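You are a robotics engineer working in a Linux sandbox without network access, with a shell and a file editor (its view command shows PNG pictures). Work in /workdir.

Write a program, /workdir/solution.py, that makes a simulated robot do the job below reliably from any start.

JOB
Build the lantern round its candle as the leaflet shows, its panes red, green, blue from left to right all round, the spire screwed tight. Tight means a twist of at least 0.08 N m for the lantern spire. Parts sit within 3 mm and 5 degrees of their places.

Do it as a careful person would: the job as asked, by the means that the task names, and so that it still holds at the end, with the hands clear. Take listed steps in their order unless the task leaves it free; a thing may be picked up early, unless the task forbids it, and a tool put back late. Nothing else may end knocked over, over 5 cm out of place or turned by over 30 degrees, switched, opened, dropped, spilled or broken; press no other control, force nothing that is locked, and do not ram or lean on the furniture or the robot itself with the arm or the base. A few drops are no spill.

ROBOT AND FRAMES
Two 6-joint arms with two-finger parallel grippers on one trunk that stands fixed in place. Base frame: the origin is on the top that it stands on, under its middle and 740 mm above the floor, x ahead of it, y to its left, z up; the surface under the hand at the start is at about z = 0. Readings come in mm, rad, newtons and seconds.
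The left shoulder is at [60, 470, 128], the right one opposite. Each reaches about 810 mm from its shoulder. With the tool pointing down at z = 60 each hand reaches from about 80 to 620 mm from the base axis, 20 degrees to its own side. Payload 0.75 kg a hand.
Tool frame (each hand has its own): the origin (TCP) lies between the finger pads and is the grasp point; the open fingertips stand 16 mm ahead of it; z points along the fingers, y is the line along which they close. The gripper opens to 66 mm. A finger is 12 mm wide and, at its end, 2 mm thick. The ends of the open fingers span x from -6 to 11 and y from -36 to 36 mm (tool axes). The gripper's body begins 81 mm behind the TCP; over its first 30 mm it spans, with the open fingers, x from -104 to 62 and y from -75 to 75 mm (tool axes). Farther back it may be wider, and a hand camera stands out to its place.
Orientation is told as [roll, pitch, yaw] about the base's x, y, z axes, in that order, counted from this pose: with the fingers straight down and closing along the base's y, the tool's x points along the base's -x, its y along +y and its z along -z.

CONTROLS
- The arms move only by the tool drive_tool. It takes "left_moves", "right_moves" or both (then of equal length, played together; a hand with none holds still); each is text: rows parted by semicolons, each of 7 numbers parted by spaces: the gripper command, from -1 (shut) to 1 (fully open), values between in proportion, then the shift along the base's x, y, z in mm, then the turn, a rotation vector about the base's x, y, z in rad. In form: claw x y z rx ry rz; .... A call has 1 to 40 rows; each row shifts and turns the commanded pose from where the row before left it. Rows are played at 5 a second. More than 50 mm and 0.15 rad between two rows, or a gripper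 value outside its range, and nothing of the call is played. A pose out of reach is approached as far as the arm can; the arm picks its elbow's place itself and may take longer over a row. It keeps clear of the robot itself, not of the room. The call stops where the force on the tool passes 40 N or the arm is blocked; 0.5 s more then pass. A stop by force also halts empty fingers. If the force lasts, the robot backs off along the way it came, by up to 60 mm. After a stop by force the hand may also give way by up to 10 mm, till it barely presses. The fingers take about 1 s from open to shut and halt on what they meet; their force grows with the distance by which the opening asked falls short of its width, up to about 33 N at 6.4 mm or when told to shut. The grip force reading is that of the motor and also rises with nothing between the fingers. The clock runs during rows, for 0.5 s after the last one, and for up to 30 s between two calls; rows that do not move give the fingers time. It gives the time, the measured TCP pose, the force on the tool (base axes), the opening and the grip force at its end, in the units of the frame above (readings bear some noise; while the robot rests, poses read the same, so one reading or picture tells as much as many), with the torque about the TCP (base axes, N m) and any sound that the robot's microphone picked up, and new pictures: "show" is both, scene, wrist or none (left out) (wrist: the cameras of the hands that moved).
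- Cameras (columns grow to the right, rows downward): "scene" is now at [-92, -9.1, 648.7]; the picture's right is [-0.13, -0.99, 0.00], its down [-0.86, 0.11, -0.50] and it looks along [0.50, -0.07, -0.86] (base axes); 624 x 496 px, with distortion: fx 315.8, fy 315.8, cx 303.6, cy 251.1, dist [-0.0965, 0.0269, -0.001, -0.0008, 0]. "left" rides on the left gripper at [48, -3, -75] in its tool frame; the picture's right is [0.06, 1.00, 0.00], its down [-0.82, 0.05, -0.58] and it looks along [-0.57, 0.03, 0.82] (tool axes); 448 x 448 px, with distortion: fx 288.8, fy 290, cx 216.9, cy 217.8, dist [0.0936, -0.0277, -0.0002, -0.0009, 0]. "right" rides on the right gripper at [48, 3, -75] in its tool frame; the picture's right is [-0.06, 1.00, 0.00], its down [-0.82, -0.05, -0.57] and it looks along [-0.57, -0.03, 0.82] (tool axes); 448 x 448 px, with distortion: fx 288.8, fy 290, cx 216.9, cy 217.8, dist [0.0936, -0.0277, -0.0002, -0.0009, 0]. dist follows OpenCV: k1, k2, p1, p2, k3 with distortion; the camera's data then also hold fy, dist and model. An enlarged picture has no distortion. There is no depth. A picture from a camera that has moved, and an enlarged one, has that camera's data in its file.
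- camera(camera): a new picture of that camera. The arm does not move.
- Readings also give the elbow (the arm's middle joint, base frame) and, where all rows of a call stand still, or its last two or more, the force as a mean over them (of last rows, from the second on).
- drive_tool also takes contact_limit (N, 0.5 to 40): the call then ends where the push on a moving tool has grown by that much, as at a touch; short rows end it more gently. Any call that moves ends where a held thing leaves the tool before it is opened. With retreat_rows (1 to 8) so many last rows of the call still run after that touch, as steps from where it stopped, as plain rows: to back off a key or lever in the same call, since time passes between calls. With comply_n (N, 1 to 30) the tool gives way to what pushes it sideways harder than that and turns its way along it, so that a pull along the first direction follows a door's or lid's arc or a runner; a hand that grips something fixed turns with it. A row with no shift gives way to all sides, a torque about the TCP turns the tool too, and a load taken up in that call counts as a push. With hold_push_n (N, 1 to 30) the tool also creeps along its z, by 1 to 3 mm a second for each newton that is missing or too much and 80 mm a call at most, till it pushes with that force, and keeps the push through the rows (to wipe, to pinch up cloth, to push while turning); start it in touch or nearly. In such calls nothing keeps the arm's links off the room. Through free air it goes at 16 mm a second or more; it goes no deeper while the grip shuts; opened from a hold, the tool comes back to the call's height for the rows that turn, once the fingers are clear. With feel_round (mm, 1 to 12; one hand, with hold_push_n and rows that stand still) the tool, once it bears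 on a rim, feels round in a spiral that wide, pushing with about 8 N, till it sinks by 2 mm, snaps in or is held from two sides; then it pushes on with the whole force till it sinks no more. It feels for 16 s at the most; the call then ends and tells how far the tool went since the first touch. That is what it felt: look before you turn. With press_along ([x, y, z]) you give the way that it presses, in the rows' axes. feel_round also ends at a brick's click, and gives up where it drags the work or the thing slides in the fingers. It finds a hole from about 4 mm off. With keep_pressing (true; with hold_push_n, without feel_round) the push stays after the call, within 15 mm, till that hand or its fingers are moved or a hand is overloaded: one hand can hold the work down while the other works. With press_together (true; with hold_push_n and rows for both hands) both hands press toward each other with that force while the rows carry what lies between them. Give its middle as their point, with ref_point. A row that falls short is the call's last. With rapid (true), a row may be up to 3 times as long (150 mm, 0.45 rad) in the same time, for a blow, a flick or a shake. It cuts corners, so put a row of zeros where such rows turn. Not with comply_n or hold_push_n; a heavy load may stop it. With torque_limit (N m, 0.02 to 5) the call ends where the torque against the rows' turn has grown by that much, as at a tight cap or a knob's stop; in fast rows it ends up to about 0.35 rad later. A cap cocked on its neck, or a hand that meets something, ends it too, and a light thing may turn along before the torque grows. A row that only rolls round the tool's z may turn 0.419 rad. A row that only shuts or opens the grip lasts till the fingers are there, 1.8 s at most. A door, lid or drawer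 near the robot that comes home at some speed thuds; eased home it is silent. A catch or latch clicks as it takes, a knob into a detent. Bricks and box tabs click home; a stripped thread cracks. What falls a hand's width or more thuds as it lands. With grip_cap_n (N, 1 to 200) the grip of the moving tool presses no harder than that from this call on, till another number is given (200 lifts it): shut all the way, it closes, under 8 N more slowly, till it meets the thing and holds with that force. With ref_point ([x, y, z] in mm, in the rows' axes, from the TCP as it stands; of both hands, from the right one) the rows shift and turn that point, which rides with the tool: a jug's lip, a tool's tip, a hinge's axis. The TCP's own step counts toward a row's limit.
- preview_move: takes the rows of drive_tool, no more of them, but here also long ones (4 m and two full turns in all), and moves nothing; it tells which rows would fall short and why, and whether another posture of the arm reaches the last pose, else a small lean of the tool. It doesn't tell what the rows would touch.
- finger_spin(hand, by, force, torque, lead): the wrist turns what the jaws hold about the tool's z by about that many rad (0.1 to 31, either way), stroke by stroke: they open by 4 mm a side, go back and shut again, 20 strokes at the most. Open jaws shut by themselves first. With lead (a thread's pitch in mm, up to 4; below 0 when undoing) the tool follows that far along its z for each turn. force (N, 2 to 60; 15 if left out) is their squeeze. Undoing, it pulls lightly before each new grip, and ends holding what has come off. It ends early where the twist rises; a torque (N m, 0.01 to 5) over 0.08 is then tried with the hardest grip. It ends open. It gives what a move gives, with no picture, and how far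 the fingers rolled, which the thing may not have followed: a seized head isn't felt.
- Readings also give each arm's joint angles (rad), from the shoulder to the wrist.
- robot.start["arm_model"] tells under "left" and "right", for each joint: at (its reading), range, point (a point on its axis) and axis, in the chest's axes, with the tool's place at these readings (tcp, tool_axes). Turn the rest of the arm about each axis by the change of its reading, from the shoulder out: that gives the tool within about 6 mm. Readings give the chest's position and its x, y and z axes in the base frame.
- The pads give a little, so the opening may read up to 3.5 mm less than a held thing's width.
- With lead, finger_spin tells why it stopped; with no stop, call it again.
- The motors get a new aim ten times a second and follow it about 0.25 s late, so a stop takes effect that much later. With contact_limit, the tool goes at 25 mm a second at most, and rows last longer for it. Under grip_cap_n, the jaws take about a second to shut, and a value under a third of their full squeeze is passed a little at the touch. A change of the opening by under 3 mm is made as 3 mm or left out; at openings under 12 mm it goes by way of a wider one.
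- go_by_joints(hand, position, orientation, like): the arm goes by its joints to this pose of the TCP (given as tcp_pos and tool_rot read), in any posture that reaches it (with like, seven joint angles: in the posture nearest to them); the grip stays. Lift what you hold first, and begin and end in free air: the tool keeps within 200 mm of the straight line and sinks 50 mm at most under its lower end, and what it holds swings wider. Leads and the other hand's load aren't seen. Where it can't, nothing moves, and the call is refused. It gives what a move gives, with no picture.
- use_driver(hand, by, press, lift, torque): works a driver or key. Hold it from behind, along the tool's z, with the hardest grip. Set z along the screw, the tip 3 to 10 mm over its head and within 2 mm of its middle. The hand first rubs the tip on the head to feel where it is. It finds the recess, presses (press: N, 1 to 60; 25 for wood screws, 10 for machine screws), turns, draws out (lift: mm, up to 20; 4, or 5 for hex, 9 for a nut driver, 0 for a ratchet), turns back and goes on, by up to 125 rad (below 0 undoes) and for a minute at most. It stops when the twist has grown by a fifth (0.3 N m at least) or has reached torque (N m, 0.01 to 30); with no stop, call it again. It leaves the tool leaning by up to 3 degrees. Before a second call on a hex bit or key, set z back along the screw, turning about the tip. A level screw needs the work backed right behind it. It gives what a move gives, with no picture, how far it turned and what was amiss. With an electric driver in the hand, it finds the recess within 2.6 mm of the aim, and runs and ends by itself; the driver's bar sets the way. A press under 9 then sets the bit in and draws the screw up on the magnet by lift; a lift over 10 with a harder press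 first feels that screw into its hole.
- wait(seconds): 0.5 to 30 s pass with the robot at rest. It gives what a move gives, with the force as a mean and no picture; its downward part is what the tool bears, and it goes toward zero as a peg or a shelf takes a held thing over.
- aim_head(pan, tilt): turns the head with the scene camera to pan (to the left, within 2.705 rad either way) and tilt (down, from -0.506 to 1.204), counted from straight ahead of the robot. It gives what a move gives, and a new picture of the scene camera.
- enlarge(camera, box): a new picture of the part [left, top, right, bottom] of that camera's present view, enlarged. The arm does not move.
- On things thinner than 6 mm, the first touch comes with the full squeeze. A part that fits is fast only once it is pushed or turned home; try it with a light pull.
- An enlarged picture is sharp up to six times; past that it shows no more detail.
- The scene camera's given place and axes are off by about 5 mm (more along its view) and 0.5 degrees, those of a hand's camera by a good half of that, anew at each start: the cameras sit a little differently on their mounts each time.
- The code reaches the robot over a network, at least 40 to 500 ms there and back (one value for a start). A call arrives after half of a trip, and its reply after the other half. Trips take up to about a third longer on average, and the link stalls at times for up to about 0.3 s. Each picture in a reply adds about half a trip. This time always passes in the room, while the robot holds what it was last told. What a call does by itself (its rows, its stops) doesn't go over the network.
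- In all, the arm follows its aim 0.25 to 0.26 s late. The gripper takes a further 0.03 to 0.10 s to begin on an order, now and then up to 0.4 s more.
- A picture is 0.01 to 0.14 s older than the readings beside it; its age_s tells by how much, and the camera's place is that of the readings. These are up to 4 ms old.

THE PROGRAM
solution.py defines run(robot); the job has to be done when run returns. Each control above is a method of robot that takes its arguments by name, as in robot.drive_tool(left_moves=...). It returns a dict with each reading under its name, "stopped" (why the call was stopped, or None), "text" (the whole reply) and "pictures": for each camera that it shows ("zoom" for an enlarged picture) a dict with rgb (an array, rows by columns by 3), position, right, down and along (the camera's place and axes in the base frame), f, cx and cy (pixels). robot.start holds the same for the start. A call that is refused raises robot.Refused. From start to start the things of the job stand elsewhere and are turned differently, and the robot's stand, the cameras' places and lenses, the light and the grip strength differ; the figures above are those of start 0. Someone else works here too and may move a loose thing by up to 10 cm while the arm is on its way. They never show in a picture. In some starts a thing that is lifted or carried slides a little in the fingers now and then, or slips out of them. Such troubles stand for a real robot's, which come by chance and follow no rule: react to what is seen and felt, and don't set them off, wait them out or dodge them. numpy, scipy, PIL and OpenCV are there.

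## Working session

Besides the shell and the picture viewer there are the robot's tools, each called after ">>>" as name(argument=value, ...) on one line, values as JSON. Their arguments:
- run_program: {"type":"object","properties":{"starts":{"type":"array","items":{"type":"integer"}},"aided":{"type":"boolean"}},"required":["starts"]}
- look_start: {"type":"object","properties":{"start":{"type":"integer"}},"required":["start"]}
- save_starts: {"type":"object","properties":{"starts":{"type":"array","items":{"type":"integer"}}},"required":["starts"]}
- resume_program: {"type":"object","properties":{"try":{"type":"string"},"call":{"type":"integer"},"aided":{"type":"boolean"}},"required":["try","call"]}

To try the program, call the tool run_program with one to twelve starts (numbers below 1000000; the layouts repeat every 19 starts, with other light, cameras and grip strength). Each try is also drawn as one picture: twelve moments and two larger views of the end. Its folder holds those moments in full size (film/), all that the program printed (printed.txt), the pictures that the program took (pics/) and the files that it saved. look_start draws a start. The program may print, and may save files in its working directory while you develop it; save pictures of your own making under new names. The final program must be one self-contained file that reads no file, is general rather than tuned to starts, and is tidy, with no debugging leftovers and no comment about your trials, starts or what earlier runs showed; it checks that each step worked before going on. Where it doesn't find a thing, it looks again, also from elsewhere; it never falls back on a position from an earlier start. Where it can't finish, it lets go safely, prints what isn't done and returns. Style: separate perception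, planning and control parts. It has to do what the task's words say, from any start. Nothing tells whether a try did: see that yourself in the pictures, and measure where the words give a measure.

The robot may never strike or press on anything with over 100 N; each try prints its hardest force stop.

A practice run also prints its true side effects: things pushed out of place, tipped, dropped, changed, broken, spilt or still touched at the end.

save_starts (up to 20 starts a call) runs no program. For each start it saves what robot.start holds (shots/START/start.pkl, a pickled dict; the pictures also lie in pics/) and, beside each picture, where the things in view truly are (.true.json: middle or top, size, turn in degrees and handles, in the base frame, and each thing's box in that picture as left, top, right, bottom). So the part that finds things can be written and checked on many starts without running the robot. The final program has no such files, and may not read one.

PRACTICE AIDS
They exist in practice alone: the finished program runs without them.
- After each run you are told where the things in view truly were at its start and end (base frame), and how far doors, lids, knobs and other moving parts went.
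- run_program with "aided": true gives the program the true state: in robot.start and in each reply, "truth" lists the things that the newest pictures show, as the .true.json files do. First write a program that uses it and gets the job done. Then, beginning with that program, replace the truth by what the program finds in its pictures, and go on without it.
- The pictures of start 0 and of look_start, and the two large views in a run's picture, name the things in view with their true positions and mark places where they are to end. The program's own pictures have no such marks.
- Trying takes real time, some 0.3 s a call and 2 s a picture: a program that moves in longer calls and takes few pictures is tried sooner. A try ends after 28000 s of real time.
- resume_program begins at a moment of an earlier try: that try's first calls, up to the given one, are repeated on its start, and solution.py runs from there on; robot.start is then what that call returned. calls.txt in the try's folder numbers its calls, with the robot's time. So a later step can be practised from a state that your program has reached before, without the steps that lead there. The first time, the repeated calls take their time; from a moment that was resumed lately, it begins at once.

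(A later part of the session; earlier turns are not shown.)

```bash
cd /workdir && cat src/d_fit.py src/e_world.py src/g_kin.py
```

```text
from b_shape import *
# =============================================================================
# Perception: fitting a model to the edges in pictures
# =============================================================================


LINEAR_LIGHT = ((np.arange(256) / 255) ** 2.2).astype(np.float32)
FAINT_EDGE, CLEAR_EDGE = 0.02, 0.08


class View:
    """A picture without distortion, and the pose of its camera in some frame."""

    def __init__(self, picture, camera=None):
        rgb = np.ascontiguousarray(picture["rgb"])
        self.f, self.cx, self.cy = picture["f"], picture["cx"], picture["cy"]
        if picture.get("dist") is not None:
            lens = np.array([[self.f, 0, self.cx], [0, picture["fy"], self.cy], [0, 0, 1]])
            plain = np.array([[self.f, 0, self.cx], [0, self.f, self.cy], [0, 0, 1]])
            maps = cv2.initUndistortRectifyMap(lens, np.asarray(picture["dist"], float), None, plain,
                                               rgb.shape[1::-1], cv2.CV_32FC1)
            rgb = cv2.remap(rgb, *maps, cv2.INTER_CUBIC, borderMode=cv2.BORDER_REPLICATE)
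        self.rgb = rgb
        self.size = np.array(rgb.shape[1::-1])
        self.light = cv2.GaussianBlur(LINEAR_LIGHT[rgb], (0, 0), 0.7)
        self.place(reported_camera(picture) if camera is None else camera)

    def place(self, camera):
        self.camera = camera
        self.eye = camera[:3, 3]

    def project(self, points):
        local = (np.asarray(points, float) - self.eye) @ self.camera[:3, :3]
        return local[..., :2] / np.maximum(local[..., 2:], 1.0) * self.f + (self.cx, self.cy)

    def rays(self, pixels):
        flat = (np.asarray(pixels, float) - (self.cx, self.cy)) / self.f
        return unit(np.concatenate([flat, np.ones_like(flat[..., :1])], -1)) @ self.camera[:3, :3].T

    def at_height(self, pixels, z):
        rays = self.rays(pixels)
        return self.eye + rays * (z - self.eye[2]) / rays[..., 2:]

    def contains(self, pixels, border=3):
        return ((pixels >= border) & (pixels <= self.size - 1 - border)).all(-1)

    def sample(self, pixels):
        pixels = pixels.astype(np.float32)
        return cv2.remap(self.light, pixels[..., 0], pixels[..., 1], cv2.INTER_LINEAR,
                         borderMode=cv2.BORDER_REPLICATE)


def reported_camera(picture):
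    axes = np.array([picture["right"], picture["down"], picture["along"]], float).T
    return pose(picture["position"], Rotation.from_matrix(axes).as_matrix())


def frame(lens, camera, points, border):
    """The part of a camera's picture that holds the points and a border in mm; all of it without points."""
    size = np.array(lens["rgb"].shape[1::-1])
    if points is None:
        return (0, 0, *size)
    local = apply(inverse(camera), points)
    depth = np.maximum(local[:, 2:], 20.0)
    flat = np.clip(local[:, :2] / depth, -1.2, 1.2)
    pixels = flat * (1 + lens["dist"][0] * (flat ** 2).sum(1, keepdims=True)) * lens["f"] + (lens["cx"], lens["cy"])
    pad = border * lens["f"] / depth
    low, high = np.clip((pixels - pad).min(0), 0, size), np.clip((pixels + pad).max(0), 0, size)
    side = np.minimum(np.maximum(high - low, max(size.min() / 6, 0.6 * (high - low).max())), size)
    low = np.clip((low + high - side) / 2, 0, size - side)
    return (*low, *(low + side))


class Outline:
    """The edges of a shape that a view shows, and the steps of colour found near them."""

    def __init__(self, view, shape, where, screens=()):
        self.view = view
        eye = apply(inverse(where), view.eye)
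        points, tangents, weights = shape.edges(eye)
        placed = apply(where, points)
        pixels = view.project(placed)
        along = view.project(apply(where, points + 0.1 * tangents)) - pixels
        scale = view.f / np.linalg.norm(placed - view.eye, axis=1)
        keep = view.contains(pixels) & (np.linalg.norm(along, axis=1) > 0.015 * scale)
        keep[keep] = ~shape.hides(eye, points[keep], -0.12)
        for screen, screen_pose, margin in screens:
            local = inverse(screen_pose)
            keep[keep] = ~screen.hides(apply(local, view.eye), apply(local, placed[keep]), margin)
        self.keep = keep
        self.points, self.weights = points[keep], weights[keep]
        self.pixels, self.scale = pixels[keep], scale[keep]
        self.along = unit(along[keep])
        self.normals = self.along[:, ::-1] * (1, -1)

    def search(self, reach):
        """Keeps the clearest few steps of colour within reach pixels of each edge point."""
        reach = int(np.clip(np.ceil(reach), 2, 40))
        across = np.arange(-reach - 2, reach + 3)
        line = self.pixels[:, None] + across[None, :, None] * self.normals[:, None]
        colours = sum(self.view.sample(line + side * self.along[:, None]) for side in (-1.5, 0, 1.5)) / 3
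        slope = np.linalg.norm(colours[:, 2:] - colours[:, :-2], axis=2) / 2
        before, middle, after = slope[:, :-2], slope[:, 1:-1], slope[:, 2:]
        contrast = middle / (colours[:, 2:-2].max(2) + 0.03)
        peaks = np.where((middle >= before) & (middle > after), contrast, 0)
        best = np.argsort(-peaks, axis=1)[:, :4]
        before, middle, after, peaks = (np.take_along_axis(a, best, 1) for a in (before, middle, after, peaks))
        fine = 0.5 * (before - after) / np.minimum(before - 2 * middle + after, -1e-9)
        self.offsets = best - reach + np.clip(fine, -0.5, 0.5)
        self.strength = np.clip((peaks - FAINT_EDGE) / (CLEAR_EDGE - FAINT_EDGE), 0, 1)

    def match(self, where, tolerance):
        """Residuals in pixels, their trust (0 to 1) and their derivatives by a step of the pose."""
        view = self.view
        placed = apply(where, self.points)
        moved = ((view.project(placed) - self.pixels) * self.normals).sum(1)
        gaps = self.offsets - moved[:, None]
        trust = self.strength * np.clip(1 - (gaps / tolerance) ** 2, 0, 1) ** 2
        best = trust.argmax(1)[:, None]
        local = (placed - view.eye) @ view.camera[:3, :3]
        depthwise = -(self.normals * local[:, :2]).sum(1) / local[:, 2]
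        by_shift = np.c_[self.normals, depthwise] * (view.f / local[:, 2:]) @ view.camera[:3, :3].T
        jacobian = np.c_[by_shift, np.cross(placed - where[:3, 3], by_shift)]
        return np.take_along_axis(gaps, best, 1)[:, 0], np.take_along_axis(trust, best, 1)[:, 0], jacobian


class Fit:
    """A fitted pose, with the share and the number of edge points that bear it out."""

    def __init__(self, where, support, count, information):
        self.pose, self.support, self.count, self.information = where, support, count, information


def spread(shift_mm, turn_rad, axes=np.eye(3)):
    """The information matrix of a pose with these standard deviations along and about the axes."""
    out = np.zeros((6, 6))
    for k, sigma in ((0, shift_mm), (3, turn_rad)):
        out[k:k + 3, k:k + 3] = axes @ np.diag(np.broadcast_to(sigma, 3) ** -2.0) @ axes.T
    return out


def fit(views, shape, guess, prior, reach, screens=(), anchor=None):
    """Refines a pose whose edges lie within reach mm of those in the views."""
    where = guess
    anchor = guess if anchor is None else anchor
    result = Fit(guess, 0.0, 0, prior)
    for stage in (reach, 0.5 * reach, 0.2 * reach, 0.0):
        outlines = [o for o in (Outline(v, shape, where, screens) for v in views) if len(o.points)]
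        if not outlines:
            return result
        tolerances = [max(1.5, stage * np.median(o.scale)) for o in outlines]
        for outline, tolerance in zip(outlines, tolerances):
            outline.search(tolerance)
        for _ in range(4):
            information, pull = prior.copy(), prior @ difference(anchor, where)
            agree = total = count = 0.0
            for outline, tolerance in zip(outlines, tolerances):
                gaps, trust, jacobian = outline.match(where, tolerance)
                weights = trust * outline.weights / (0.5 * tolerance) ** 2
                information += jacobian.T @ (jacobian * weights[:, None])
                pull += jacobian.T @ (weights * gaps)
                agree += outline.weights @ (trust > 0.15)
                total += outline.weights.sum()
                count += (trust > 0.15).sum()
            where = nudged(where, np.linalg.solve(information, pull))
        result = Fit(where, agree / total, int(count), information)
    return result


def edge_maps(view, shrink):
    """For each of twelve directions, how clearly each pixel lies on an edge with that normal."""
    small = cv2.resize(view.rgb, None, fx=1 / shrink, fy=1 / shrink, interpolation=cv2.INTER_AREA)
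    small = cv2.GaussianBlur(small.astype(np.float32), (0, 0), 0.6)
    gx, gy = (cv2.Sobel(small, cv2.CV_32F, *order) / 8 for order in ((1, 0), (0, 1)))
    xx, yy, xy = (gx * gx).sum(2), (gy * gy).sum(2), (gx * gy).sum(2)
    normal = 0.5 * np.arctan2(2 * xy, xx - yy)
    clear = np.clip(np.sqrt(xx + yy) / (small.max(2) + 60) / 0.05 - 0.2, 0, 1)
    maps = [clear * np.cos(normal - k * np.pi / 12) ** 8 for k in range(12)]
    return np.array([cv2.GaussianBlur(m - 0.3 * clear, (0, 0), 0.7) for m in maps])


def best_guesses(view, shape, guesses, reach, screens=(), grain=1.0, count=1, normal=EZ):
    """Slides each guess by up to reach mm in a plane; gives those that meet the most edges."""
    distance = np.linalg.norm(apply(guesses[0], shape.points.mean(0)) - view.eye)
    shrink = max(1.0, grain * view.f / distance)
    steps = int(np.ceil(reach * view.f / distance / shrink))
    maps = np.pad(edge_maps(view, shrink), ((0, 0), (steps + 2,) * 2, (steps + 2,) * 2))
    side = 2 * steps + 1
    ranked = []
    for guess in guesses:
        outline = Outline(view, shape, guess, screens)
        if len(outline.points) < 10:
            continue
        cells = np.round((outline.pixels + 0.5) / shrink - 0.5).astype(int) + 2
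        bins = np.round(np.arctan2(outline.normals[:, 1], outline.normals[:, 0]) * 12 / np.pi).astype(int) % 12
        score = np.zeros((side, side), np.float32)
        for (column, row), k, weight in zip(cells, bins, outline.weights):
            score += weight * maps[k, row:row + side, column:column + side]
        row, column = np.unravel_index(score.argmax(), score.shape)
        middle = apply(guess, outline.points.mean(0)) - view.eye
        ray = view.rays(view.project(view.eye + middle) + shrink * np.array([column - steps, row - steps]))
        slid = pose(ray * (middle @ normal) / (ray @ normal) - middle) @ guess
        ranked.append((score.max() / (outline.weights.sum() + 10), slid))
    ranked.sort(key=lambda entry: -entry[0])
    return [where for _, where in ranked[:count]] or guesses[:1]
from c_parts import *
from d_fit import *
# =============================================================================
# Perception: what is known about the things on the table
# =============================================================================

PANE_COLOURS = ("red", "green", "blue")


class Trouble(Exception):
    """A step did not work."""


class Thing:
    """Its pose is kept relative to what carries it: a rack, the foot, a hand or nothing."""

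    def __init__(self, name, shape, symmetry, colour):
        self.name, self.shape, self.symmetry, self.colour = name, shape, symmetry, colour
        self.holder, self.local = None, None

    @property
    def pose(self):
        return self.local if self.holder is None else self.holder.pose @ self.local

    @property
    def middle(self):
        return apply(self.pose, self.shape.bounds.mean(0))

    def put(self, where, holder=None):
        self.holder, self.local = holder, where if holder is None else inverse(holder.pose) @ where

    def likes(self, where):
        """The poses in which the thing looks the same as in the given one."""
        return [where @ turn(EZ, angle) for angle in np.arange(self.symmetry) * 2 * np.pi / self.symmetry]


class World:
    ROUND = 12

    def __init__(self):
        self.foot = Thing("foot", FOOT, 6, "brass")
        self.candle = Thing("candle", CANDLE, self.ROUND, "white")
        self.posts = [Thing("post", POST, 3, "brass") for _ in range(6)]
        self.panes = [Thing("pane", PANE, 2, colour) for colour in 2 * PANE_COLOURS]
        self.roof = Thing("roof", ROOF, 6, "brass")
        self.spire = Thing("spire", SPIRE, self.ROUND, "brass")
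        self.post_rack = Thing("post rack", POST_RACK, 2, "wood")
        self.pane_rack = Thing("pane rack", PANE_RACK, 2, "wood")
        self.leaflet = Thing("leaflet", LEAFLET, 1, "white")
        self.things = [self.foot, self.candle, *self.posts, *self.panes, self.roof, self.spire,
                       self.post_rack, self.pane_rack, self.leaflet]

    def known(self, without=()):
        return [thing for thing in self.things if thing.local is not None and thing not in without]

    def load_of(self, holder):
        return [thing for thing in self.known() if thing.holder is holder]

    def assembly(self, base):
        """The shape of a thing together with all that stands in it."""
        load = self.load_of(base)
        if not load:
            return base.shape
        shape = Shape()
        shape.include(base.shape, np.eye(4))
        for thing in load:
            shape.include(thing.shape, thing.local, 0.3)
        return shape

    def screens(self, thing):
        """What may hide the thing and its load."""
        return [(other.shape, other.pose, 0.0 if other is thing.holder else 1.0)
                for other in self.known([thing, *self.load_of(thing)])]


def find_near(view, world, thing, screens, reach, turns, prior):
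    """The best fit of a resting thing within reach mm of where it is thought to be."""
    shape, screens = world.assembly(thing), world.screens(thing) + screens
    grain = np.clip(np.ptp(shape.bounds, axis=0)[:2].max() / 100, 0.5, 1.5)
    guesses = best_guesses(view, shape, [thing.pose @ turn(EZ, angle) for angle in turns], reach, screens, grain,
                           count=1 + len(turns) // 4)
    fits = [fit([view], shape, guess, prior, 2 * grain + 0.08 * reach, screens) for guess in guesses]
    best = max(fits, key=lambda found: found.support)
    return fit([view], shape, best.pose, prior, 1.5 * grain, screens, anchor=guesses[fits.index(best)])


def find_in_hand(view, part, arm):
    """The best fit of a held part, which may have slid along the pads or turned between them."""
    tool, screens = arm.pose, [arm.fingers()]
    pad = tool @ pose(PAD)
    prior = spread((3, 1.0, 4), (0.015, 0.08, 0.015 if part.name == "pane" else 0.1), tool[:3, :3])
    fits = []
    for slides, pivots in (((0, -4, 4, 8, 12), (0, -4, 4)), (np.arange(-26, 31, 4), np.arange(-18, 19, 4))):
        fits += [fit([view], part.shape, pad @ turn(EY, pivot * DEG) @ inverse(pad) @ part.pose @ shift(z=-slide),
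                     prior, 2.5, screens) for slide in slides for pivot in pivots]
        best = max(fits, key=lambda found: found.support)
        if best.support > 0.8:
            break
    return fit([view], part.shape, best.pose, prior, 1.0, screens)
from a_geometry import *
# =============================================================================
# Control: the arms' kinematics
# =============================================================================

JOINTS = [0, 1, 3, 4, 5, 6]
LEVER = np.array([1, 1, 1, 200, 200, 200.0])


def tool_pose(position, angles):
    return pose(position, Rotation.from_euler("xyz", angles).as_matrix() @ FINGERS_DOWN)


class Chain:
    """The six joints of one arm: waist, shoulder, elbow and a wrist whose three axes meet."""

    def __init__(self, start, side):
        model = start["arm_model"][side]
        chest = pose(start["chest position"], np.array(start["chest axes"], float).T)
        self.limits = np.array(model["range"])[JOINTS]
        self.points = apply(chest, np.array(model["point"])[JOINTS])
        self.axes = unit(np.array(model["axis"])[JOINTS]) @ chest[:3, :3].T
        self.tool = chest @ pose(model["tcp"], Rotation.from_matrix(np.array(model["tool_axes"]).T).as_matrix())
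        self.tool, self.points, self.axes = self.frames(-np.array(model["at"])[JOINTS])
        self.shoulder = self.points[1]
        self.wrist_in_tool = apply(inverse(self.tool), self.points[4])

    def frames(self, q):
        """The tool's pose, and a point on the axis and the axis of each joint."""
        moved = np.eye(4)
        points, axes = [], []
        for point, axis, angle in zip(self.points, self.axes, q):
            points.append(apply(moved, point))
            axes.append(moved[:3, :3] @ axis)
            about = rotation(axis * angle)
            moved = moved @ pose(point - about @ point, about)
        return moved @ self.tool, np.array(points), np.array(axes)

    def forward(self, q):
        return self.frames(q)[0]

    def jacobian(self, q):
        tool, points, axes = self.frames(q)
        return np.vstack([np.cross(axes, tool[:3, 3] - points).T, axes.T])

    def step(self, q, error):
        """The change of the joint angles that moves the tool by a small error."""
        jacobian = self.jacobian(q) * LEVER[:, None]
        return np.linalg.solve(jacobian.T @ jacobian + np.eye(6), jacobian.T @ (error * LEVER))

    def stretch(self, tool):
        """How far the wrist is from the shoulder."""
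        return np.linalg.norm(apply(tool, self.wrist_in_tool) - self.shoulder)

    def solve(self, tool):
        """The joint angles for a pose, with the elbow up and the wrist bent forward; or None."""
        upper, fore = self.points[2] - self.shoulder, self.points[4] - self.points[2]
        wrist = apply(tool, self.wrist_in_tool) - self.shoulder
        a, b, c = np.linalg.norm([upper, fore, wrist], axis=1)
        if not abs(a - b) < c < a + b:
            return None
        upper_rise = np.arctan2(wrist[2], np.hypot(*wrist[:2])) + np.arccos((a * a + c * c - b * b) / (2 * a * c))
        fore_rise = upper_rise - np.arccos((c * c - a * a - b * b) / (2 * a * b))
        q0 = heading(wrist) * np.sign(self.axes[0][2])
        q1 = np.arctan2(upper[2], upper[0]) - upper_rise
        q2 = np.arctan2(fore[2], fore[0]) - fore_rise - q1
        frame = np.c_[self.axes[3], self.axes[4], np.cross(self.axes[3], self.axes[4])]
        forearm = rotation(self.axes[0] * q0) @ rotation(self.axes[1] * (q1 + q2))
        m = frame.T @ forearm.T @ tool[:3, :3] @ self.tool[:3, :3].T @ frame
        return np.array([q0, q1, q2, np.arctan2(m[1, 0], -m[2, 0]),
                         np.arccos(np.clip(m[0, 0], -1, 1)), np.arctan2(m[0, 1], m[0, 2])])
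```

```bash
cd /workdir && cat src/h_arm.py src/i_calibration.py src/j_planner.py
```

```text
from g_kin import *
from e_world import *
from devhooks import *  # dev
# =============================================================================
# Control: moving one arm
# =============================================================================

FULL_OPENING = 66.0
CAMERA_MOUNTS = {"left": pose((47.86, -2.63, -74.92), rotation((-0.4903, -0.4616, 1.4599))),
                 "right": pose((47.65, 2.9, -75.71), rotation((-0.4692, -0.498, 1.5744)))}
USUAL_LAGS = np.array([[-4, -35, -19, -4, -4.5, -5.5], [3, 0, -2, 3, 5, 4.5]]) * 1e-3
ROW_SHIFT, ROW_TURN, ROWS_PER_CALL = 49.0, 0.148, 40


class Link:
    """The robot and its newest readings."""

    def __init__(self, robot):
        self.robot = robot
        self.readings = dict(robot.start)

    def call(self, name, **arguments):
        try:
            reply = getattr(self.robot, name)(**arguments)
        except self.robot.Refused as refusal:
            raise Trouble(f"{name} was refused: {refusal}")
        self.readings.update(reply)
        return reply

    def picture(self, camera, box=None):
        if box is None:
            return self.call("camera", camera=camera)["pictures"][camera]
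        return self.call("enlarge", camera=camera, box=[int(round(v)) for v in box])["pictures"]["zoom"]


def eased(length, fastest, slowest):
    """The fractions of a way that are done after each row, with gentle steps at both ends."""
    first, last = [], []
    step = slowest
    while sum(first) + sum(last) < length:
        last.append(step)
        if sum(first) + sum(last) < length:
            first.append(min(fastest, 2 * step))
        step = min(fastest, 2 * step)
    steps = np.array(first + last[::-1] or [1.0])
    return np.cumsum(steps) / steps.sum()


class Arm:
    """One arm. Joint angles are in terms of the readings; tool poses are the true ones.

    Friction and weight keep a joint behind its aim, by an amount that depends on the way it turns.
    Aims lead by that much, and the amounts are learned from where the joints come to rest.
    """

    def __init__(self, link, side):
        self.link, self.side = link, side
        self.chain = Chain(link.readings, side)
        self.lens = link.readings["pictures"][side]
        self.offsets = np.zeros(6)
        self.mount = CAMERA_MOUNTS[side]
        self.lags, self.samples = USUAL_LAGS.copy(), np.full((2, 6), 2)
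        self.claw = 1.0
        self.aim = None

    def reading(self, name):
        return np.array(self.link.readings[f"{self.side}_{name}"], float)

    @property
    def q(self):
        """The joint angles, refined by the tool's pose, which is read more finely."""
        q = self.reading("joint angles")[JOINTS]
        error = difference(tool_pose(self.reading("tcp_pos"), self.reading("tool_rot")), self.chain.forward(q))
        return q + self.chain.step(q, error)

    @property
    def width(self):
        return float(self.reading("width"))

    @property
    def pose(self):
        return self.tool_at(self.q)

    def tool_at(self, q):
        return self.chain.forward(q + self.offsets)

    def joints_for(self, tool):
        q = self.chain.solve(tool)
        if q is None:
            raise Trouble(f"the {self.side} arm cannot reach a pose")
        q += self.chain.step(q, difference(tool, self.chain.forward(q)))
        return q - self.offsets

    def burden(self, q):
        """How much the lag of each joint exceeds the usual one; the shoulder's grows with the reach."""
        reach = np.linalg.norm((self.chain.forward(q)[:3, 3] - self.chain.shoulder)[:2])
        return np.array([1, max(reach, 150) / 400, 1, 1, 1, 1])

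    def aim_for(self, q, sense=0.0):
        """The aim that leaves the joints at q, when each turns in the given sense (-1, 0 or 1)."""
        return q + self.burden(q) * (self.lags[0] * (1 - sense) + self.lags[1] * (1 + sense)) / 2

    def regain_aim(self):
        """Sets the commanded pose, which the robot does not report, to a known one."""
        aim = self.aim_for(self.q)
        goal = self.chain.forward(aim)
        angles = Rotation.from_matrix(goal[:3, :3] @ FINGERS_DOWN).as_euler("xyz")
        self.link.call("go_by_joints", hand=self.side, position=goal[:3, 3].tolist(), orientation=angles.tolist(),
                       like=np.insert(aim, 2, 0.0).tolist())
        self.aim = aim

    def play(self, aims, **options):
        """Sends joint aims, one a row. Tells whether all of them were played."""
        if self.aim is None:
            self.regain_aim()
        rows, before = [], self.aim
        for aim in aims:
            step = difference(self.chain.forward(aim), self.chain.forward(before))
            count = 1 + int(max(np.linalg.norm(step[:3]) / ROW_SHIFT, np.linalg.norm(step[3:]) / ROW_TURN))
            rows += [" ".join(f"{v:.6f}" for v in (self.claw, *step / count))] * count
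            before = aim
        self.aim = None
        for k in range(0, len(rows), ROWS_PER_CALL):
            reply = self.link.call("drive_tool", **{f"{self.side}_moves": ";".join(rows[k:k + ROWS_PER_CALL])}, **options)
            if reply["stopped"] or "reach" in reply["text"]:
                return False
        self.aim = before
        return True

    def follow(self, path, free=True, **options):
        """Takes the joints through the path, one entry a row. Tells whether all of it was played."""
        if self.aim is None:
            self.regain_aim()
        path = np.vstack([self.q, path])
        steps = np.diff(path, axis=0)
        moving = np.ptp(path, axis=0) > 0.002
        sense, aims = np.zeros(6), []
        for q, step in zip(path, np.vstack([steps, np.zeros(6)])):
            sense = np.where(moving & (np.abs(step) > 1e-4), np.sign(step), sense)
            aims.append(self.aim_for(q, sense))
        played = self.play(aims, **options)
        lag_log(self, path, aims, sense, free and played)  # dev
        if played and free:
            turned = ((path[-1] - path[-6:]) * sense).max(0) > 0.012
            sampled = np.array([sense < 0, sense > 0]) & turned
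            self.samples = np.minimum(self.samples + sampled, 10)
            self.lags += sampled * np.clip(path[-1] - self.q, -0.015, 0.015) / self.burden(path[-1]) / self.samples
        return played

    def line(self, goal, point=(0, 0, 0), fastest=30.0, slowest=3.0, start=None):
        """The joint path on which a point of the tool goes straight to where it is at the goal."""
        start = (self.pose if start is None else start) @ pose(point)
        step = difference(goal @ pose(point), start)
        path = np.array([self.joints_for(nudged(start, done * step) @ inverse(pose(point)))
                         for done in eased(np.linalg.norm(step * LEVER), fastest, slowest)])
        return np.unwrap(np.vstack([self.q, path]), axis=0)[1:]

    def arrive(self, path):
        """Follows a path through free air and checks that the arm got to its end."""
        if not self.follow(path) or np.abs(self.q - path[-1]).max() > 0.06:
            raise Trouble(f"the {self.side} arm was held up ({self.link.readings['stopped']})")

    def move(self, goal, **pace):
        self.arrive(self.line(goal, **pace))

    def travel(self, q, goal):
        """How far the tool goes on the straight way in joint space, with turns counted as shifts."""
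        samples = [self.chain.forward(q + s * (goal - q)) for s in np.linspace(0, 1, 7)]
        steps = np.array([difference(b, a) for a, b in zip(samples, samples[1:])])
        return 6 * max(np.linalg.norm(steps[:, :3], axis=1).max(), 310 * np.linalg.norm(steps[:, 3:], axis=1).max())

    def swing(self, corners):
        """Goes straight in joint space to each of the given postures in turn."""
        legs = zip([self.q, *corners], corners)
        self.arrive(np.vstack([a + eased(self.travel(a, b), 43.0, 6.0 if b is corners[-1] else 15.0)[:, None] * (b - a)
                               for a, b in legs]))

    def open_to(self, width, **options):
        self.claw = 2 * min(width, FULL_OPENING) / FULL_OPENING - 1
        if self.aim is None:
            self.regain_aim()
        self.play([self.aim], **options)

    def look(self, points=None, border=0.0):
        """A picture from the hand's camera, enlarged round the given points and a border in mm."""
        camera = self.pose @ self.mount
        return View(self.link.picture(self.side, frame(self.lens, camera, points, border)), camera)

    def fingers(self, margin=1.0):
        return gripper_shape(self.width), self.pose, margin
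from h_arm import *
from scipy.optimize import least_squares
# =============================================================================
# Perception: where the hand and its camera truly are
# =============================================================================


def camera_mount(view, width):
    """The camera's pose in the tool's frame, from a view of the fingers placed at the nominal one."""
    fingers = gripper_shape(width)
    fingers.solids = []
    guesses = best_guesses(view, fingers, [np.eye(4)], 8, grain=0.6, normal=view.camera[:3, 2])
    found = fit([view], fingers, guesses[0], spread(2.5, 0.003), 4, anchor=np.eye(4))
    return inverse(found.pose) @ view.camera, found.support


def joint_offsets(arm, sightings, foot):
    """The offsets of the joint readings with which all sightings of the foot agree.

    A sighting holds the readings and the foot's pose in the camera's frame.
    Also gives the foot's pose and the worst misfit in mm.
    """
    def foot_pose(x):
        return nudged(foot, np.r_[x[6:8], 0, 0, 0, x[8]])

    def misfits(x):
        return np.array([difference(arm.chain.forward(q + x[:6]) @ arm.mount @ seen, foot_pose(x)) * LEVER
                         for q, seen in sightings])

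    doubt = np.array([0.02, 0.02, 0.03, 0.04, 0.04, 0.06, 6.0, 6.0, 0.03])
    x = least_squares(lambda x: np.r_[misfits(x).ravel() / 0.6, x / doubt], np.zeros(9), x_scale=doubt).x
    return x[:6], foot_pose(x), np.abs(misfits(x)).max()
from h_arm import *
# =============================================================================
# Planning: postures, clearance and routes
# =============================================================================

LONGEST_STRETCH, EASY_STRETCH = 594.0, 520.0
TRAVEL_GAP = 25.0
PALM_BOXES = [((-35, -76, -110), (30, 76, -70)), ((30, -12, -97), (62, 12, -68)),
              ((-120, -30, -145), (-30, 30, -90)), ((-40, -40, -235), (40, 40, -110))]
FINGER_SECTIONS = [(6, 16, -5, 10, 6.5), (-5, 6, -9.5, 12.5, 11), (-15, -5, -13, 14.5, 15.5),
                   (-28, -15, -17.5, 17, 20), (-42, -28, -22.5, 20.5, 25.5), (-70, -42, -30, 29, 30)]
LINK_RADIUS = 45.0
LIFTS = [(0, 0), (-0.1, 0), (-0.22, 0), (-0.4, 0.1), (-0.7, 0.4)]


def hand_boxes(width):
    """The gripper at this opening, as low and high corners of boxes in the tool's frame."""
    fingers = [((x0, y, z0), (x1, y + thick, z1)) for z0, z1, x0, x1, thick in FINGER_SECTIONS
               for y in (width / 2, -width / 2 - thick)]
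    return np.array(PALM_BOXES + fingers, float)


def box_gap(points, radii, boxes):
    """The least distance between balls and boxes that lie along the axes."""
    beyond = np.abs(points[:, None] - boxes.mean(1)) - np.ptp(boxes, axis=1) / 2
    distance = np.linalg.norm(np.maximum(beyond, 0), axis=2) + np.minimum(beyond.max(2), 0)
    return (distance.T - radii).min(initial=1000.0)


class Planner:
    """Plans for one arm among the things as they are known now."""

    def __init__(self, world, arm, other, ignore=()):
        self.arm, self.load = arm, world.load_of(arm)
        self.postures = {}
        skins = [STAND.skin] + [apply(t.pose, t.shape.skin) for t in world.known([*ignore, *self.load])]
        hand = Shape()
        for low, high in hand_boxes(other.width):
            hand.box(low, high, weight=0)
        skins.append(apply(other.pose, hand.skin))
        joints = other.chain.frames(other.q + other.offsets)[1]
        links = np.vstack([np.linspace(joints[a], joints[b], 10) for a, b in ((1, 2), (2, 4))])
        self.points = np.vstack(skins + [links])
        self.radii = np.r_[np.zeros(len(self.points) - len(links)), np.full(len(links), LINK_RADIUS)]
        self.foreign = np.linalg.norm(self.points[:, :2] - arm.chain.shoulder[:2], axis=1) > 112

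    def posture(self, tool):
        """The strain of reaching a pose (infinite if it cannot be done) and the joint angles."""
        key = tool.tobytes()
        if key not in self.postures:
            chain = self.arm.chain
            stretch, q = chain.stretch(tool), chain.solve(tool)
            strain = np.inf
            if q is not None and stretch <= LONGEST_STRETCH:
                q = q - self.arm.offsets
                room = np.minimum(q - chain.limits[:, 0], chain.limits[:, 1] - q)
                if room.min() > 0.08 and q[4] > 0.35:
                    strain = ((max(0.0, stretch - EASY_STRETCH) / 45) ** 3 + 0.5 * q[3] ** 2
                              + 25 * (np.maximum(0.35 - room, 0) ** 2).sum() + 4 * max(0.0, 0.9 - q[4]) ** 2)
            self.postures[key] = strain, q
        return self.postures[key]

    def gap(self, q, width, load=()):
        """The least distance of arm, hand and load from all else; the fingertips may come near the table."""
        tool, joints, _ = self.arm.chain.frames(q + self.arm.offsets)
        boxes = hand_boxes(width)
        near = np.linalg.norm(self.points - apply(tool, (0, 0, -70)), axis=1) < 250
        points, radii = apply(inverse(tool), self.points[near]), self.radii[near]
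        lowest = tool[2, 3] + np.minimum(*(boxes * tool[2, :3]).transpose(1, 0, 2)).sum(1)
        gaps = [box_gap(points, radii, boxes), lowest[:len(PALM_BOXES)].min(), 2 * lowest.min() + 8]
        for thing in load:
            gaps.append(box_gap(apply(inverse(thing.local), points), radii, thing.shape.bounds[None]))
            gaps.append(apply(tool @ thing.local, thing.shape.corners)[:, 2].min())
        for a, b in ((1, 2), (2, 4)):
            offsets, link = self.points[self.foreign] - joints[a], joints[b] - joints[a]
            along = np.clip(offsets @ link / (link @ link), 0, 1)
            distance = np.linalg.norm(offsets - along[:, None] * link, axis=1)
            gaps.append((distance - self.radii[self.foreign]).min() - LINK_RADIUS)
        return min(gaps)

    def choose(self, options, width, least_gap=3.0, load=()):
        """Of options (cost, tool poses, result), the result of the cheapest that is reachable and clear.

        Also gives its cost, which is infinite if there is none.
        """
        ranked, now = [], self.arm.q
        for cost, tools, result in options:
            strains, postures = zip(*(self.posture(tool) for tool in tools))
            if max(strains) < np.inf:
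                ranked.append((cost + 2 * np.mean(strains) + 0.12 * np.abs(postures[0] - now).sum(), postures, result))
        best, gaps = (None, np.inf), {}
        for cost, postures, result in sorted(ranked, key=lambda entry: entry[0]):
            if cost >= best[1]:
                break
            for q in postures:
                if id(q) not in gaps:
                    gaps[id(q)] = self.gap(q, width, load)
                if gaps[id(q)] < least_gap:
                    break
            else:
                cost += 0.03 * max(0.0, least_gap + 9 - min(gaps[id(q)] for q in postures)) ** 2
                best = min(best, (result, cost), key=lambda entry: entry[1])
        return best

    def route(self, goal):
        """The corners of a clear way in joint space; the arm rises at both ends as far as need be."""
        arm, start = self.arm, self.arm.q
        ends = [(arm.tool_at(q)[:3, 3], self.gap(q, arm.width, self.load)) for q in (start, goal)]

        def shortfall(a, b):
            worst = 0.0
            for q in np.linspace(a, b, 3 + int(arm.travel(a, b) / 22)):
                place = arm.tool_at(q)[:3, 3]
                wanted = min(TRAVEL_GAP, *(min(gap, 14.0) - 2 + 0.12 * np.linalg.norm(place - end) for end, gap in ends))
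                worst = max(worst, wanted - self.gap(q, arm.width, self.load))
            return worst

        def raised(q, lift):
            limits = arm.chain.limits
            return np.clip(q + (0, *lift, 0, 0, 0), limits[:, 0] + 0.05, limits[:, 1] - 0.05) if any(lift) else q

        pairs = sorted(((a, b) for a in LIFTS for b in LIFTS), key=lambda pair: -pair[0][0] - pair[1][0])
        legs, best = {}, (np.inf, None)
        for a, b in pairs:
            corners = [start, raised(start, a), raised(goal, b), goal]
            worst = 0.0
            for key, k in ((("up", a), 0), (("down", b), 2), ((a, b), 1)):
                if key not in legs and worst < best[0]:
                    legs[key] = shortfall(corners[k], corners[k + 1])
                worst = max(worst, legs.get(key, 0.0))
            if worst < best[0]:
                best = worst, [q for before, q in zip(corners, corners[1:]) if q is not before]
            if worst == 0:
                break
        if best[0] > 12:
            raise Trouble(f"the {arm.side} arm has no clear way")
        return best[1]
```

```bash
cd /workdir && cat src/k_grasps.py src/l_skills.py devhooks.py solution.py
```

```text
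from j_planner import *
# =============================================================================
# Planning: grasps, viewpoints and the building site
# =============================================================================

STANDOFF, HOVER = 35.0, 12.0


def grip(height, azimuth, tilt, pad=PAD):
    """The tool's pose in a part's frame: the pads meet its axis at that height, from above at no tilt."""
    return shift(z=height) @ turn(EZ, azimuth) @ turn(EY, -tilt) @ pose(axes=FINGERS_DOWN) @ pose(-pad)


class Handling:
    """How an upright part is gripped, and how deep it sits in its rack and in its seat."""

    def __init__(self, width, play, heights, azimuths, tilts, rack_depth, seat_depth):
        self.width, self.opening = width, width + 2 * play
        self.rack_depth, self.seat_depth = rack_depth, seat_depth
        self.grips = [(0.4 * rank + (tilt / 18) ** 2 + 0.2 * (tilt < 0), grip(height, azimuth, tilt * DEG))
                      for rank, height in enumerate(heights) for tilt in tilts
                      for azimuth in np.arange(azimuths) * 2 * np.pi / azimuths]


HANDLING = {
    "foot": Handling(29.0, 10, [27], 36, [0, 12, 24], 0, 0),
    "candle": Handling(22.0, 12, [44], 12, [0, 12, 24, 36], 0, 17),
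    "post": Handling(15.8, 9, [79], 24, [0, 10, 20, 30], 16, PEG_LENGTH),
    "pane": Handling(3.0, 10, [50, 60, 38], 2, [0, 8, 16, 24, 32, -8, -16], 18, POST_TOP - FOOT_TOP),
    "roof": Handling(25.0, 12, [61.5], 12, [0, 12, 24, 36], 0, 8),
    "spire": Handling(28.0, 8, [13], 12, [0], 0, 9),
}


def backed_off(part, grasp, gap):
    """The grasp drawn back along the fingers till their tips are that far from the part."""
    return grasp @ shift(z=min(0.0, apply(inverse(grasp), part.shape.corners)[:, 2].min()) - FINGERTIP - gap)


def plan_grasp(planner, part, seats, depth=0.0, grips=None):
    """The best grasp for taking a part and setting it that deep into one of the seats; and its cost."""
    handling = HANDLING[part.name]
    above, hand = shift(z=depth + HOVER), hand_boxes(handling.opening)
    options = []
    for cost, grasp in grips or handling.grips:
        taking = [part.pose @ backed_off(part, grasp, STANDOFF), part.pose @ grasp,
                  shift(z=handling.rack_depth + HOVER) @ part.pose @ grasp]
        if all(planner.posture(tool)[0] < np.inf for tool in taking) and box_gap(apply(inverse(grasp), part.shape.skin), 0, hand) > 1:
            options += [(cost, taking + [above @ seat @ grasp, shift(z=0.3 * depth) @ seat @ grasp], grasp)
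                        for seat in seats]
    return planner.choose(options, handling.opening)


def pushing_grips(part, goal):
    """The grips in which one finger pushes the part to its goal."""
    way = unit((inverse(part.pose) @ goal)[:3, 3])
    return [(cost + 20 * (1 - abs(way @ grasp[:3, 1])), grasp) for cost, grasp in HANDLING[part.name].grips]


def plan_seat(planner, part, seats, depth):
    """Which of the seats suits the part as it is held."""
    grasp = inverse(part.local)
    options = [(0.0, [shift(z=height) @ seat @ grasp for height in (depth + HOVER, 0.3 * depth)], k)
               for k, seat in enumerate(seats)]
    return planner.choose(options, HANDLING[part.name].width + 8, least_gap=0.0)[0]


def plan_view(planner, target, distance, tilt=0.0, roll=None, least_gap=TRAVEL_GAP):
    """A tool pose from which the camera sees the target clear of the fingers; tilt and roll are wishes."""
    arm = planner.arm
    azimuth = heading(target - arm.chain.shoulder)
    rolls = np.arange(-150, 180, 30) if roll is None else roll + np.array([0, -20, 20, -40, 40])
    options = []
    for more in (0, 10, 20, 30, 45):
        for rolled in rolls:
            for scale in (1.0, 0.85, 1.2):
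                axes = (turn(EZ, azimuth) @ turn(EY, -(tilt + more) * DEG) @ turn(EZ, rolled * DEG))[:3, :3] @ FINGERS_DOWN
                sight = arm.mount[:3, 3] + scale * distance * np.array([-0.26, 0, 0.966])
                tool = pose(target - axes @ sight, axes)
                cost = (more / 15) ** 2 + 5 * abs(scale - 1) + (0 if roll is None else ((rolled - roll) / 15) ** 2)
                options.append((cost, [tool], tool))
    return planner.choose(options, arm.width, least_gap, planner.load)[0]


def plan_site(world, post_arm, pane_arm, movable):
    """Where to slide the foot so that both arms can work on it."""
    here = world.foot.pose[:2, 3]
    points = np.vstack([STAND.skin] + [apply(t.pose, t.shape.skin) for t in world.known([world.foot, *movable])])
    points = points[points[:, 2] < 40, :2]
    room = min(100.0, np.linalg.norm(points - here, axis=1).min() - 1)

    def cost(site):
        posts, panes = (np.linalg.norm(site - arm.chain.shoulder[:2]) for arm in (post_arm, pane_arm))
        return (max(0.0, panes - 460) / 10) ** 2 + (max(0.0, posts - 505) / 14) ** 2 + np.linalg.norm(site - here) / 40

    sites = [here] + [np.array([x, y], float) for x in range(165, 330, 5) for y in range(-120, 120, 5)]
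    site = next(site for site in sorted(sites, key=cost) if way_gap(points, here, site) >= room)
    yaw = heading(world.foot.pose[:3, 0])
    outward = site - pane_arm.chain.shoulder[:2]
    if np.linalg.norm(outward) > 460:
        yaw += np.clip(wrap(heading(outward) - yaw, SIXTH), -25 * DEG, 25 * DEG)
    return upright((*site, world.foot.pose[2, 3]), yaw)


def way_gap(points, start, end):
    """The least distance of points on the table from a straight way."""
    way, offsets = (end - start)[:2], points[:, :2] - start[:2]
    along = np.clip(offsets @ way / (way @ way + 1e-9), 0, 1)
    return np.linalg.norm(offsets - along[:, None] * way, axis=1).min()
from k_grasps import *
from i_calibration import *
from devhooks import *  # dev
# =============================================================================
# Control: looking, taking and setting down
# =============================================================================

CALIBRATION_VIEWS = [(0, 0), (25, 90), (25, -90), (20, 155)]
SURE = 0.5


class Lost(Trouble):
    """A thing is not where it was thought to be."""

    def __init__(self, thing):
        super().__init__(f"the {thing.name} is not where it was")
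        self.thing = thing


class Skills:
    def __init__(self, robot):
        self.link = Link(robot)
        self.world = World()
        self.arms = [Arm(self.link, side) for side in ("left", "right")]
        self.calibrated = []

    def other(self, arm):
        return self.arms[arm is self.arms[0]]

    def nearest(self, point):
        return min(self.arms, key=lambda arm: np.linalg.norm(point - arm.chain.shoulder))

    def planner(self, arm, ignore=()):
        return Planner(self.world, arm, self.other(arm), ignore)

    def go(self, arm, tool):
        if tool is None:
            raise Trouble(f"the {arm.side} arm has no posture for this")
        arm.swing(self.planner(arm).route(arm.joints_for(tool)))

    def park(self, arm):
        tool = pose(arm.chain.shoulder + (200, 0, 170), FINGERS_DOWN)
        if np.linalg.norm(arm.pose[:3, 3] - tool[:3, 3]) > 40:
            self.go(arm, tool)

    def ready(self, arm):
        """Clears the other arm away and makes sure that this one is calibrated."""
        self.park(self.other(arm))
        if arm not in self.calibrated:
            self.calibrate(arm)
            self.calibrated.append(arm)

    def calibrate(self, arm):
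        foot, sightings = self.world.foot, []
        surveyed = foot.pose
        arm.open_to(FULL_OPENING)
        for tilt, roll in CALIBRATION_VIEWS:
            self.go(arm, plan_view(self.planner(arm), foot.middle, 260, tilt, roll, least_gap=45))
            view = arm.look()
            found = find_near(view, self.world, foot, [arm.fingers()], 25 if sightings else 45,
                              np.arange(-8, 9, 4) * DEG, spread(20, 0.1))
            show(view, foot.shape, found, "calibration")  # dev
            if found.support < SURE:
                raise Lost(foot)
            if not sightings:
                close = arm.look(apply(arm.pose, gripper_shape(arm.width).points), 8)
                close.place(arm.mount)
                arm.mount, _ = camera_mount(close, arm.width)
            sightings.append((arm.q, inverse(view.camera) @ found.pose))
            arm.offsets, where, misfit = joint_offsets(arm, sightings, surveyed)
            foot.put(where)
        log("calibrated", arm.side, arm.offsets * 1000, "misfit", misfit)  # dev
        if misfit > 2.5:
            raise Lost(foot)

    def observe(self, arm, thing, reach=12.0, turns=(0.0,)):
        """Looks at a thing from where the hand is and notes its pose."""
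        view = arm.look(apply(thing.pose, self.world.assembly(thing).corners), reach)
        found = find_near(view, self.world, thing, [arm.fingers()], reach, turns, spread((10, 10, 1.5), (0.015, 0.015, 0.2)))
        show(view, self.world.assembly(thing), found, thing.name, thing.pose)  # dev
        if found.support < SURE:
            raise Lost(thing)
        thing.put(found.pose, thing.holder)
        return view

    def take(self, arm, part, seats, depth=0.0, grips=None):
        """Grips the part in a way that suits one of the seats."""
        handling = HANDLING[part.name]
        turns = {"post": np.arange(-60, 60, 12), "roof": np.arange(-12, 13, 6)}.get(part.name, [0.0])
        for looks in range(5):
            grasp, _ = plan_grasp(self.planner(arm, [part]), part, seats, depth, grips)
            if grasp is None:
                raise Trouble(f"the {arm.side} arm has no grasp for the {part.name}")
            hover = part.pose @ backed_off(part, grasp, STANDOFF)
            if looks and np.abs(difference(hover, arm.pose) * (1, 1, 1, 30, 30, 30)).max() < 14:
                break
            arm.claw = 2 * handling.opening / FULL_OPENING - 1
            self.go(arm, hover)
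            self.observe(arm, part, turns=np.array(turns) * DEG)
        near = part.pose @ backed_off(part, grasp, 10)
        arm.arrive(np.vstack([arm.line(near, slowest=6), arm.line(part.pose @ grasp, fastest=15, start=near)]))
        log("at", part.name, difference(arm.pose, part.pose @ grasp) * DD, "tilt", 180 - lean(arm.pose) / DEG)  # dev
        arm.open_to(0)
        log("width", arm.width)  # dev
        part.put(arm.pose @ inverse(grasp), arm)
        self.check_hold(arm, part)

    def check_hold(self, arm, part):
        if not -3.5 < arm.width - HANDLING[part.name].width < 2.5 or arm.width < 0.8:
            raise Lost(part)

    def lift(self, arm, part):
        arm.move(shift(z=HANDLING[part.name].rack_depth + HOVER) @ arm.pose, fastest=12, slowest=4)
        self.check_hold(arm, part)

    def let_go(self, arm, part, holder=None):
        """Opens the fingers and draws them back from the part."""
        grasp = inverse(part.local)
        part.put(part.pose, holder)
        arm.open_to(HANDLING[part.name].opening - 4)
        arm.move(part.pose @ backed_off(part, grasp, HOVER), fastest=20, slowest=5)

    def slide_foot(self, arm, site):
        foot = self.world.foot
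        self.take(arm, foot, [site], grips=pushing_grips(foot, site))
        goal = site @ inverse(foot.local)
        start = shift(z=7) @ arm.pose
        goal[2, 3] = start[2, 3]
        arm.follow(np.vstack([arm.line(start), arm.line(goal, fastest=10, start=start)]), free=False)
        log("dragged", difference(arm.pose, goal) * DD, arm.reading("force"), arm.width)  # dev
        self.let_go(arm, foot)
        foot.put(upright((*foot.pose[:2, 3], site[2, 3]), heading(foot.pose[:3, 0])))
        self.observe(arm, foot, turns=np.arange(-24, 25, 8) * DEG)

    def check_grip(self, arm, part, view=None):
        """Looks at the held part and notes how it lies in the fingers."""
        self.check_hold(arm, part)
        view = view or arm.look(apply(part.pose, part.shape.corners), 12)
        found = find_in_hand(view, part, arm)
        show(view, part.shape, found, "held " + part.name, part.pose)  # dev
        if found.support < SURE:
            raise Lost(part)
        part.put(found.pose, arm)

    def align(self, arm, part, seat):
        """Holds the part well over its seat and looks at both. Gives the seat, turned as suits the hold."""
        seats, depth = part.likes(seat), HANDLING[part.name].seat_depth
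        k = plan_seat(self.planner(arm), part, [self.world.foot.pose @ seat for seat in seats], depth)
        if k is None:
            raise Trouble(f"the {part.name} cannot be set in as it is held")
        over = arm.joints_for(self.tool_for(part, seats[k], depth + HOVER))
        arm.swing(self.planner(arm).route(over + (0, -0.03, 0, 0, 0, 0)))
        self.check_grip(arm, part)
        self.observe(arm, self.world.foot)
        return seats[k]

    def tool_for(self, part, seat, height):
        return self.world.foot.pose @ shift(z=height) @ seat @ inverse(part.local)

    def offset(self, part, seat):
        """Where the part's origin is, seen from its seat."""
        return (inverse(self.world.foot.pose @ seat) @ part.pose)[:3, 3]

    def insert(self, arm, part, seat):
        depth = HANDLING[part.name].seat_depth
        for attempt in range(6):
            seat = self.align(arm, part, seat)
            tip = part.local[:3, 3]
            for height in (8, 5, 3):
                arm.move(self.tool_for(part, seat, depth + height), point=tip, fastest=8, slowest=2)
                log("  over", self.offset(part, seat))  # dev
                if np.linalg.norm(self.offset(part, seat)[:2]) < 1.0:
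                    break
            arm.follow(arm.line(self.tool_for(part, seat, depth - 7), tip, 3, 2), free=False)
            log("  in", self.offset(part, seat), arm.reading("force"))  # dev
            if self.offset(part, seat)[2] < depth - 3.5:
                arm.follow(arm.line(self.tool_for(part, seat, -1.0), tip, 5, 3), free=False)
                self.check_grip(arm, part)
                log("  seated", self.offset(part, seat), arm.reading("force"))  # dev
                if np.abs(self.offset(part, seat)).max() < 4:
                    break
            arm.follow(arm.line(shift(z=depth + HOVER - self.offset(part, seat)[2]) @ arm.pose, fastest=8), free=False)
        else:
            raise Trouble(f"the {part.name} does not go in")
        self.let_go(arm, part, self.world.foot)
        part.local = seat
"""development only: logging, overlays, checkpoints"""
import sys,pickle,os,time
sys.path[:0]=['/workdir','/workdir/src']
import numpy as np, cv2
np.set_printoptions(precision=2,suppress=True,linewidth=200)
DD=np.array([1,1,1,57.3,57.3,57.3])
class D: link=None; n=0; calls=0; t0=time.time()
def log(*a):
    t=D.link.readings['time_s'] if D.link else 0
    with open('log.txt','a') as f: print('%6.1f c%d'%(t,D.calls),*[('%.2f'%x if isinstance(x,float) else x) for x in a],file=f)
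def show(view,shape,found,tag,before=None,screens=()):
    import dev
    from a_geometry import difference
    D.n+=1
    log(f'[{D.n}]',tag,'sup %.2f n %d'%(found.support,found.count),'' if before is None else difference(found.pose,before)*DD)
    os.makedirs('ov',exist_ok=True)
    im=dev.overlay(view,[(shape,found.pose)],1.25,screens); cv2.putText(im,f'{D.n} {tag} {found.support:.2f}',(4,16),0,0.5,(255,255,255),2)
    cv2.imwrite(f'ov/{D.n:03d}.jpg',im)
    pickle.dump(dict(rgb=cv2.imencode('.png',view.rgb)[1],f=view.f,cx=view.cx,cy=view.cy,camera=view.camera,found=found.pose,before=before,tag=tag,
        tools=[(a.pose,a.width) for a in D.job.arms],things=[(t.name,None if t.local is None else t.pose,t.local,('arm',D.job.arms.index(t.holder)) if t.holder in D.job.arms else None if t.holder is None else D.job.world.things.index(t.holder)) for t in D.job.world.things]),open(f'ov/{D.n:03d}.pkl','wb'))
class Counting:
    def __init__(s,robot): s._r=robot; s.start=robot.start; s.Refused=robot.Refused
    def __getattr__(s,name):
        if name.startswith('__'): raise AttributeError(name)
        f=getattr(s._r,name)
        def g(**kw):
            r=f(**kw); D.calls+=1
            if r.get('stopped'): log('STOPPED',name,r['stopped'])
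            return r
        return g
def attach(job):
    D.link,D.job=job.link,job; job.link.robot=Counting(job.link.robot)
def checkpoint(job,name):
    import c_parts
    robot=job.link.robot; job.link.robot=None
    class P(pickle.Pickler):
        def persistent_id(s,o):
            for k,v in vars(c_parts).items():
                if v is o and isinstance(o,c_parts.Shape): return k
    os.makedirs('ck',exist_ok=True)
    P(open(f'ck/{name}.pkl','wb')).dump((job,D.calls)); job.link.robot=robot; log('CHECKPOINT',name,'call',D.calls)
def restore(robot,path):
    import c_parts
    class U(pickle.Unpickler):
        def persistent_load(s,k): return getattr(c_parts,k)
    job,D.calls=U(open(path,'rb')).load(); job.link.robot=robot; attach(job); return job
def truth_survey(job):
    from a_geometry import upright,turn,shift,EZ,EY,DEG,inverse,apply,pose
    import c_parts as C
    T=job.link.readings['truth']; W=job.world; g=lambda s:[t for t in T if s in t['name']]
    up=lambda t,d=0: upright([*t['centre'][:2],t['foot_top_z'][0]],(t['yaw']+d)*DEG)
    W.foot.put(up(g('foot')[0],90)); W.roof.put(up(g('roof')[0],90)); W.candle.put(up(g('candle')[0]))
    for rack,parts,name in((W.post_rack,W.posts,'post'),(W.pane_rack,W.panes,'pane')):
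        ts=g(name); c=np.mean([t['centre'] for t in ts],0); rack.put(upright((c[0],c[1],0),ts[0]['yaw']*DEG))
        for p,t in zip(parts,ts):
            p.put(up(t),rack)
            if name=='pane': p.colour=t['name'].split()[0]
    s=g('spire')[0]; W.spire.put(upright(s['centre'],s['yaw']*DEG)@turn(EY,np.pi/2)@shift(z=-21))
    W.leaflet.put(upright((412.5,155,0),5.3*DEG))

def lag_log(arm,path,aims,sense,free):
    with open('lag.pkl','ab') as f: pickle.dump(dict(side=arm.side,path=path,aims=np.array(aims),sense=sense,free=free,q=arm.q,load=[t.name for t in D.job.world.load_of(arm)],jz=arm.chain.jacobian(arm.q)[2],call=D.calls,F=arm.reading('force')),f)
import sys; sys.path[:0]=['/workdir','/workdir/src']
from xp import *
def run(robot):
    job=restore(robot,'/workdir/runs/019_start0/ck/posts.pkl'); W=job.world; L,R=job.arms
    for a in job.arms: a.lags,a.samples=USUAL_LAGS.copy(),np.full((2,6),2)
    seat=min(SLOTS,key=lambda s:np.linalg.norm(apply(W.foot.pose,s[:3,3])-R.chain.shoulder))
    pane=min(W.panes,key=lambda p:np.linalg.norm(p.middle-W.foot.middle))
    job.take(R,pane,pane.likes(W.foot.pose@seat),96); job.lift(R,pane)
    seat=job.align(R,pane,seat); job.seat=seat
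    rim=apply(W.foot.pose@seat,[[-40,0,96],[40,0,96]])
    observer(job,L,rim.mean(0),260,55)
    checkpoint(job,'pane'); tip=pane.local[:3,3]
    for k in range(8):
        R.move(job.tool_for(pane,seat,96+5),point=tip,fastest=8,slowest=2)
        if k==0: job.check_grip(R,pane); job.observe(R,W.foot); snap(R,rim,15,'own'); R.move(job.tool_for(pane,seat,96+4),point=tip,fastest=8,slowest=2)
        log('over',*corners(job,pane,seat))
        R.follow(R.line(job.tool_for(pane,seat,96-5),tip,3,2),free=False)
        log('  peck',*corners(job,pane,seat),R.reading('force'))
        snap(L,rim,12,'peck'); job.check_grip(R,pane); log('  seen',*corners(job,pane,seat))
        R.follow(R.line(shift(z=18)@R.pose,fastest=8),free=False)
```

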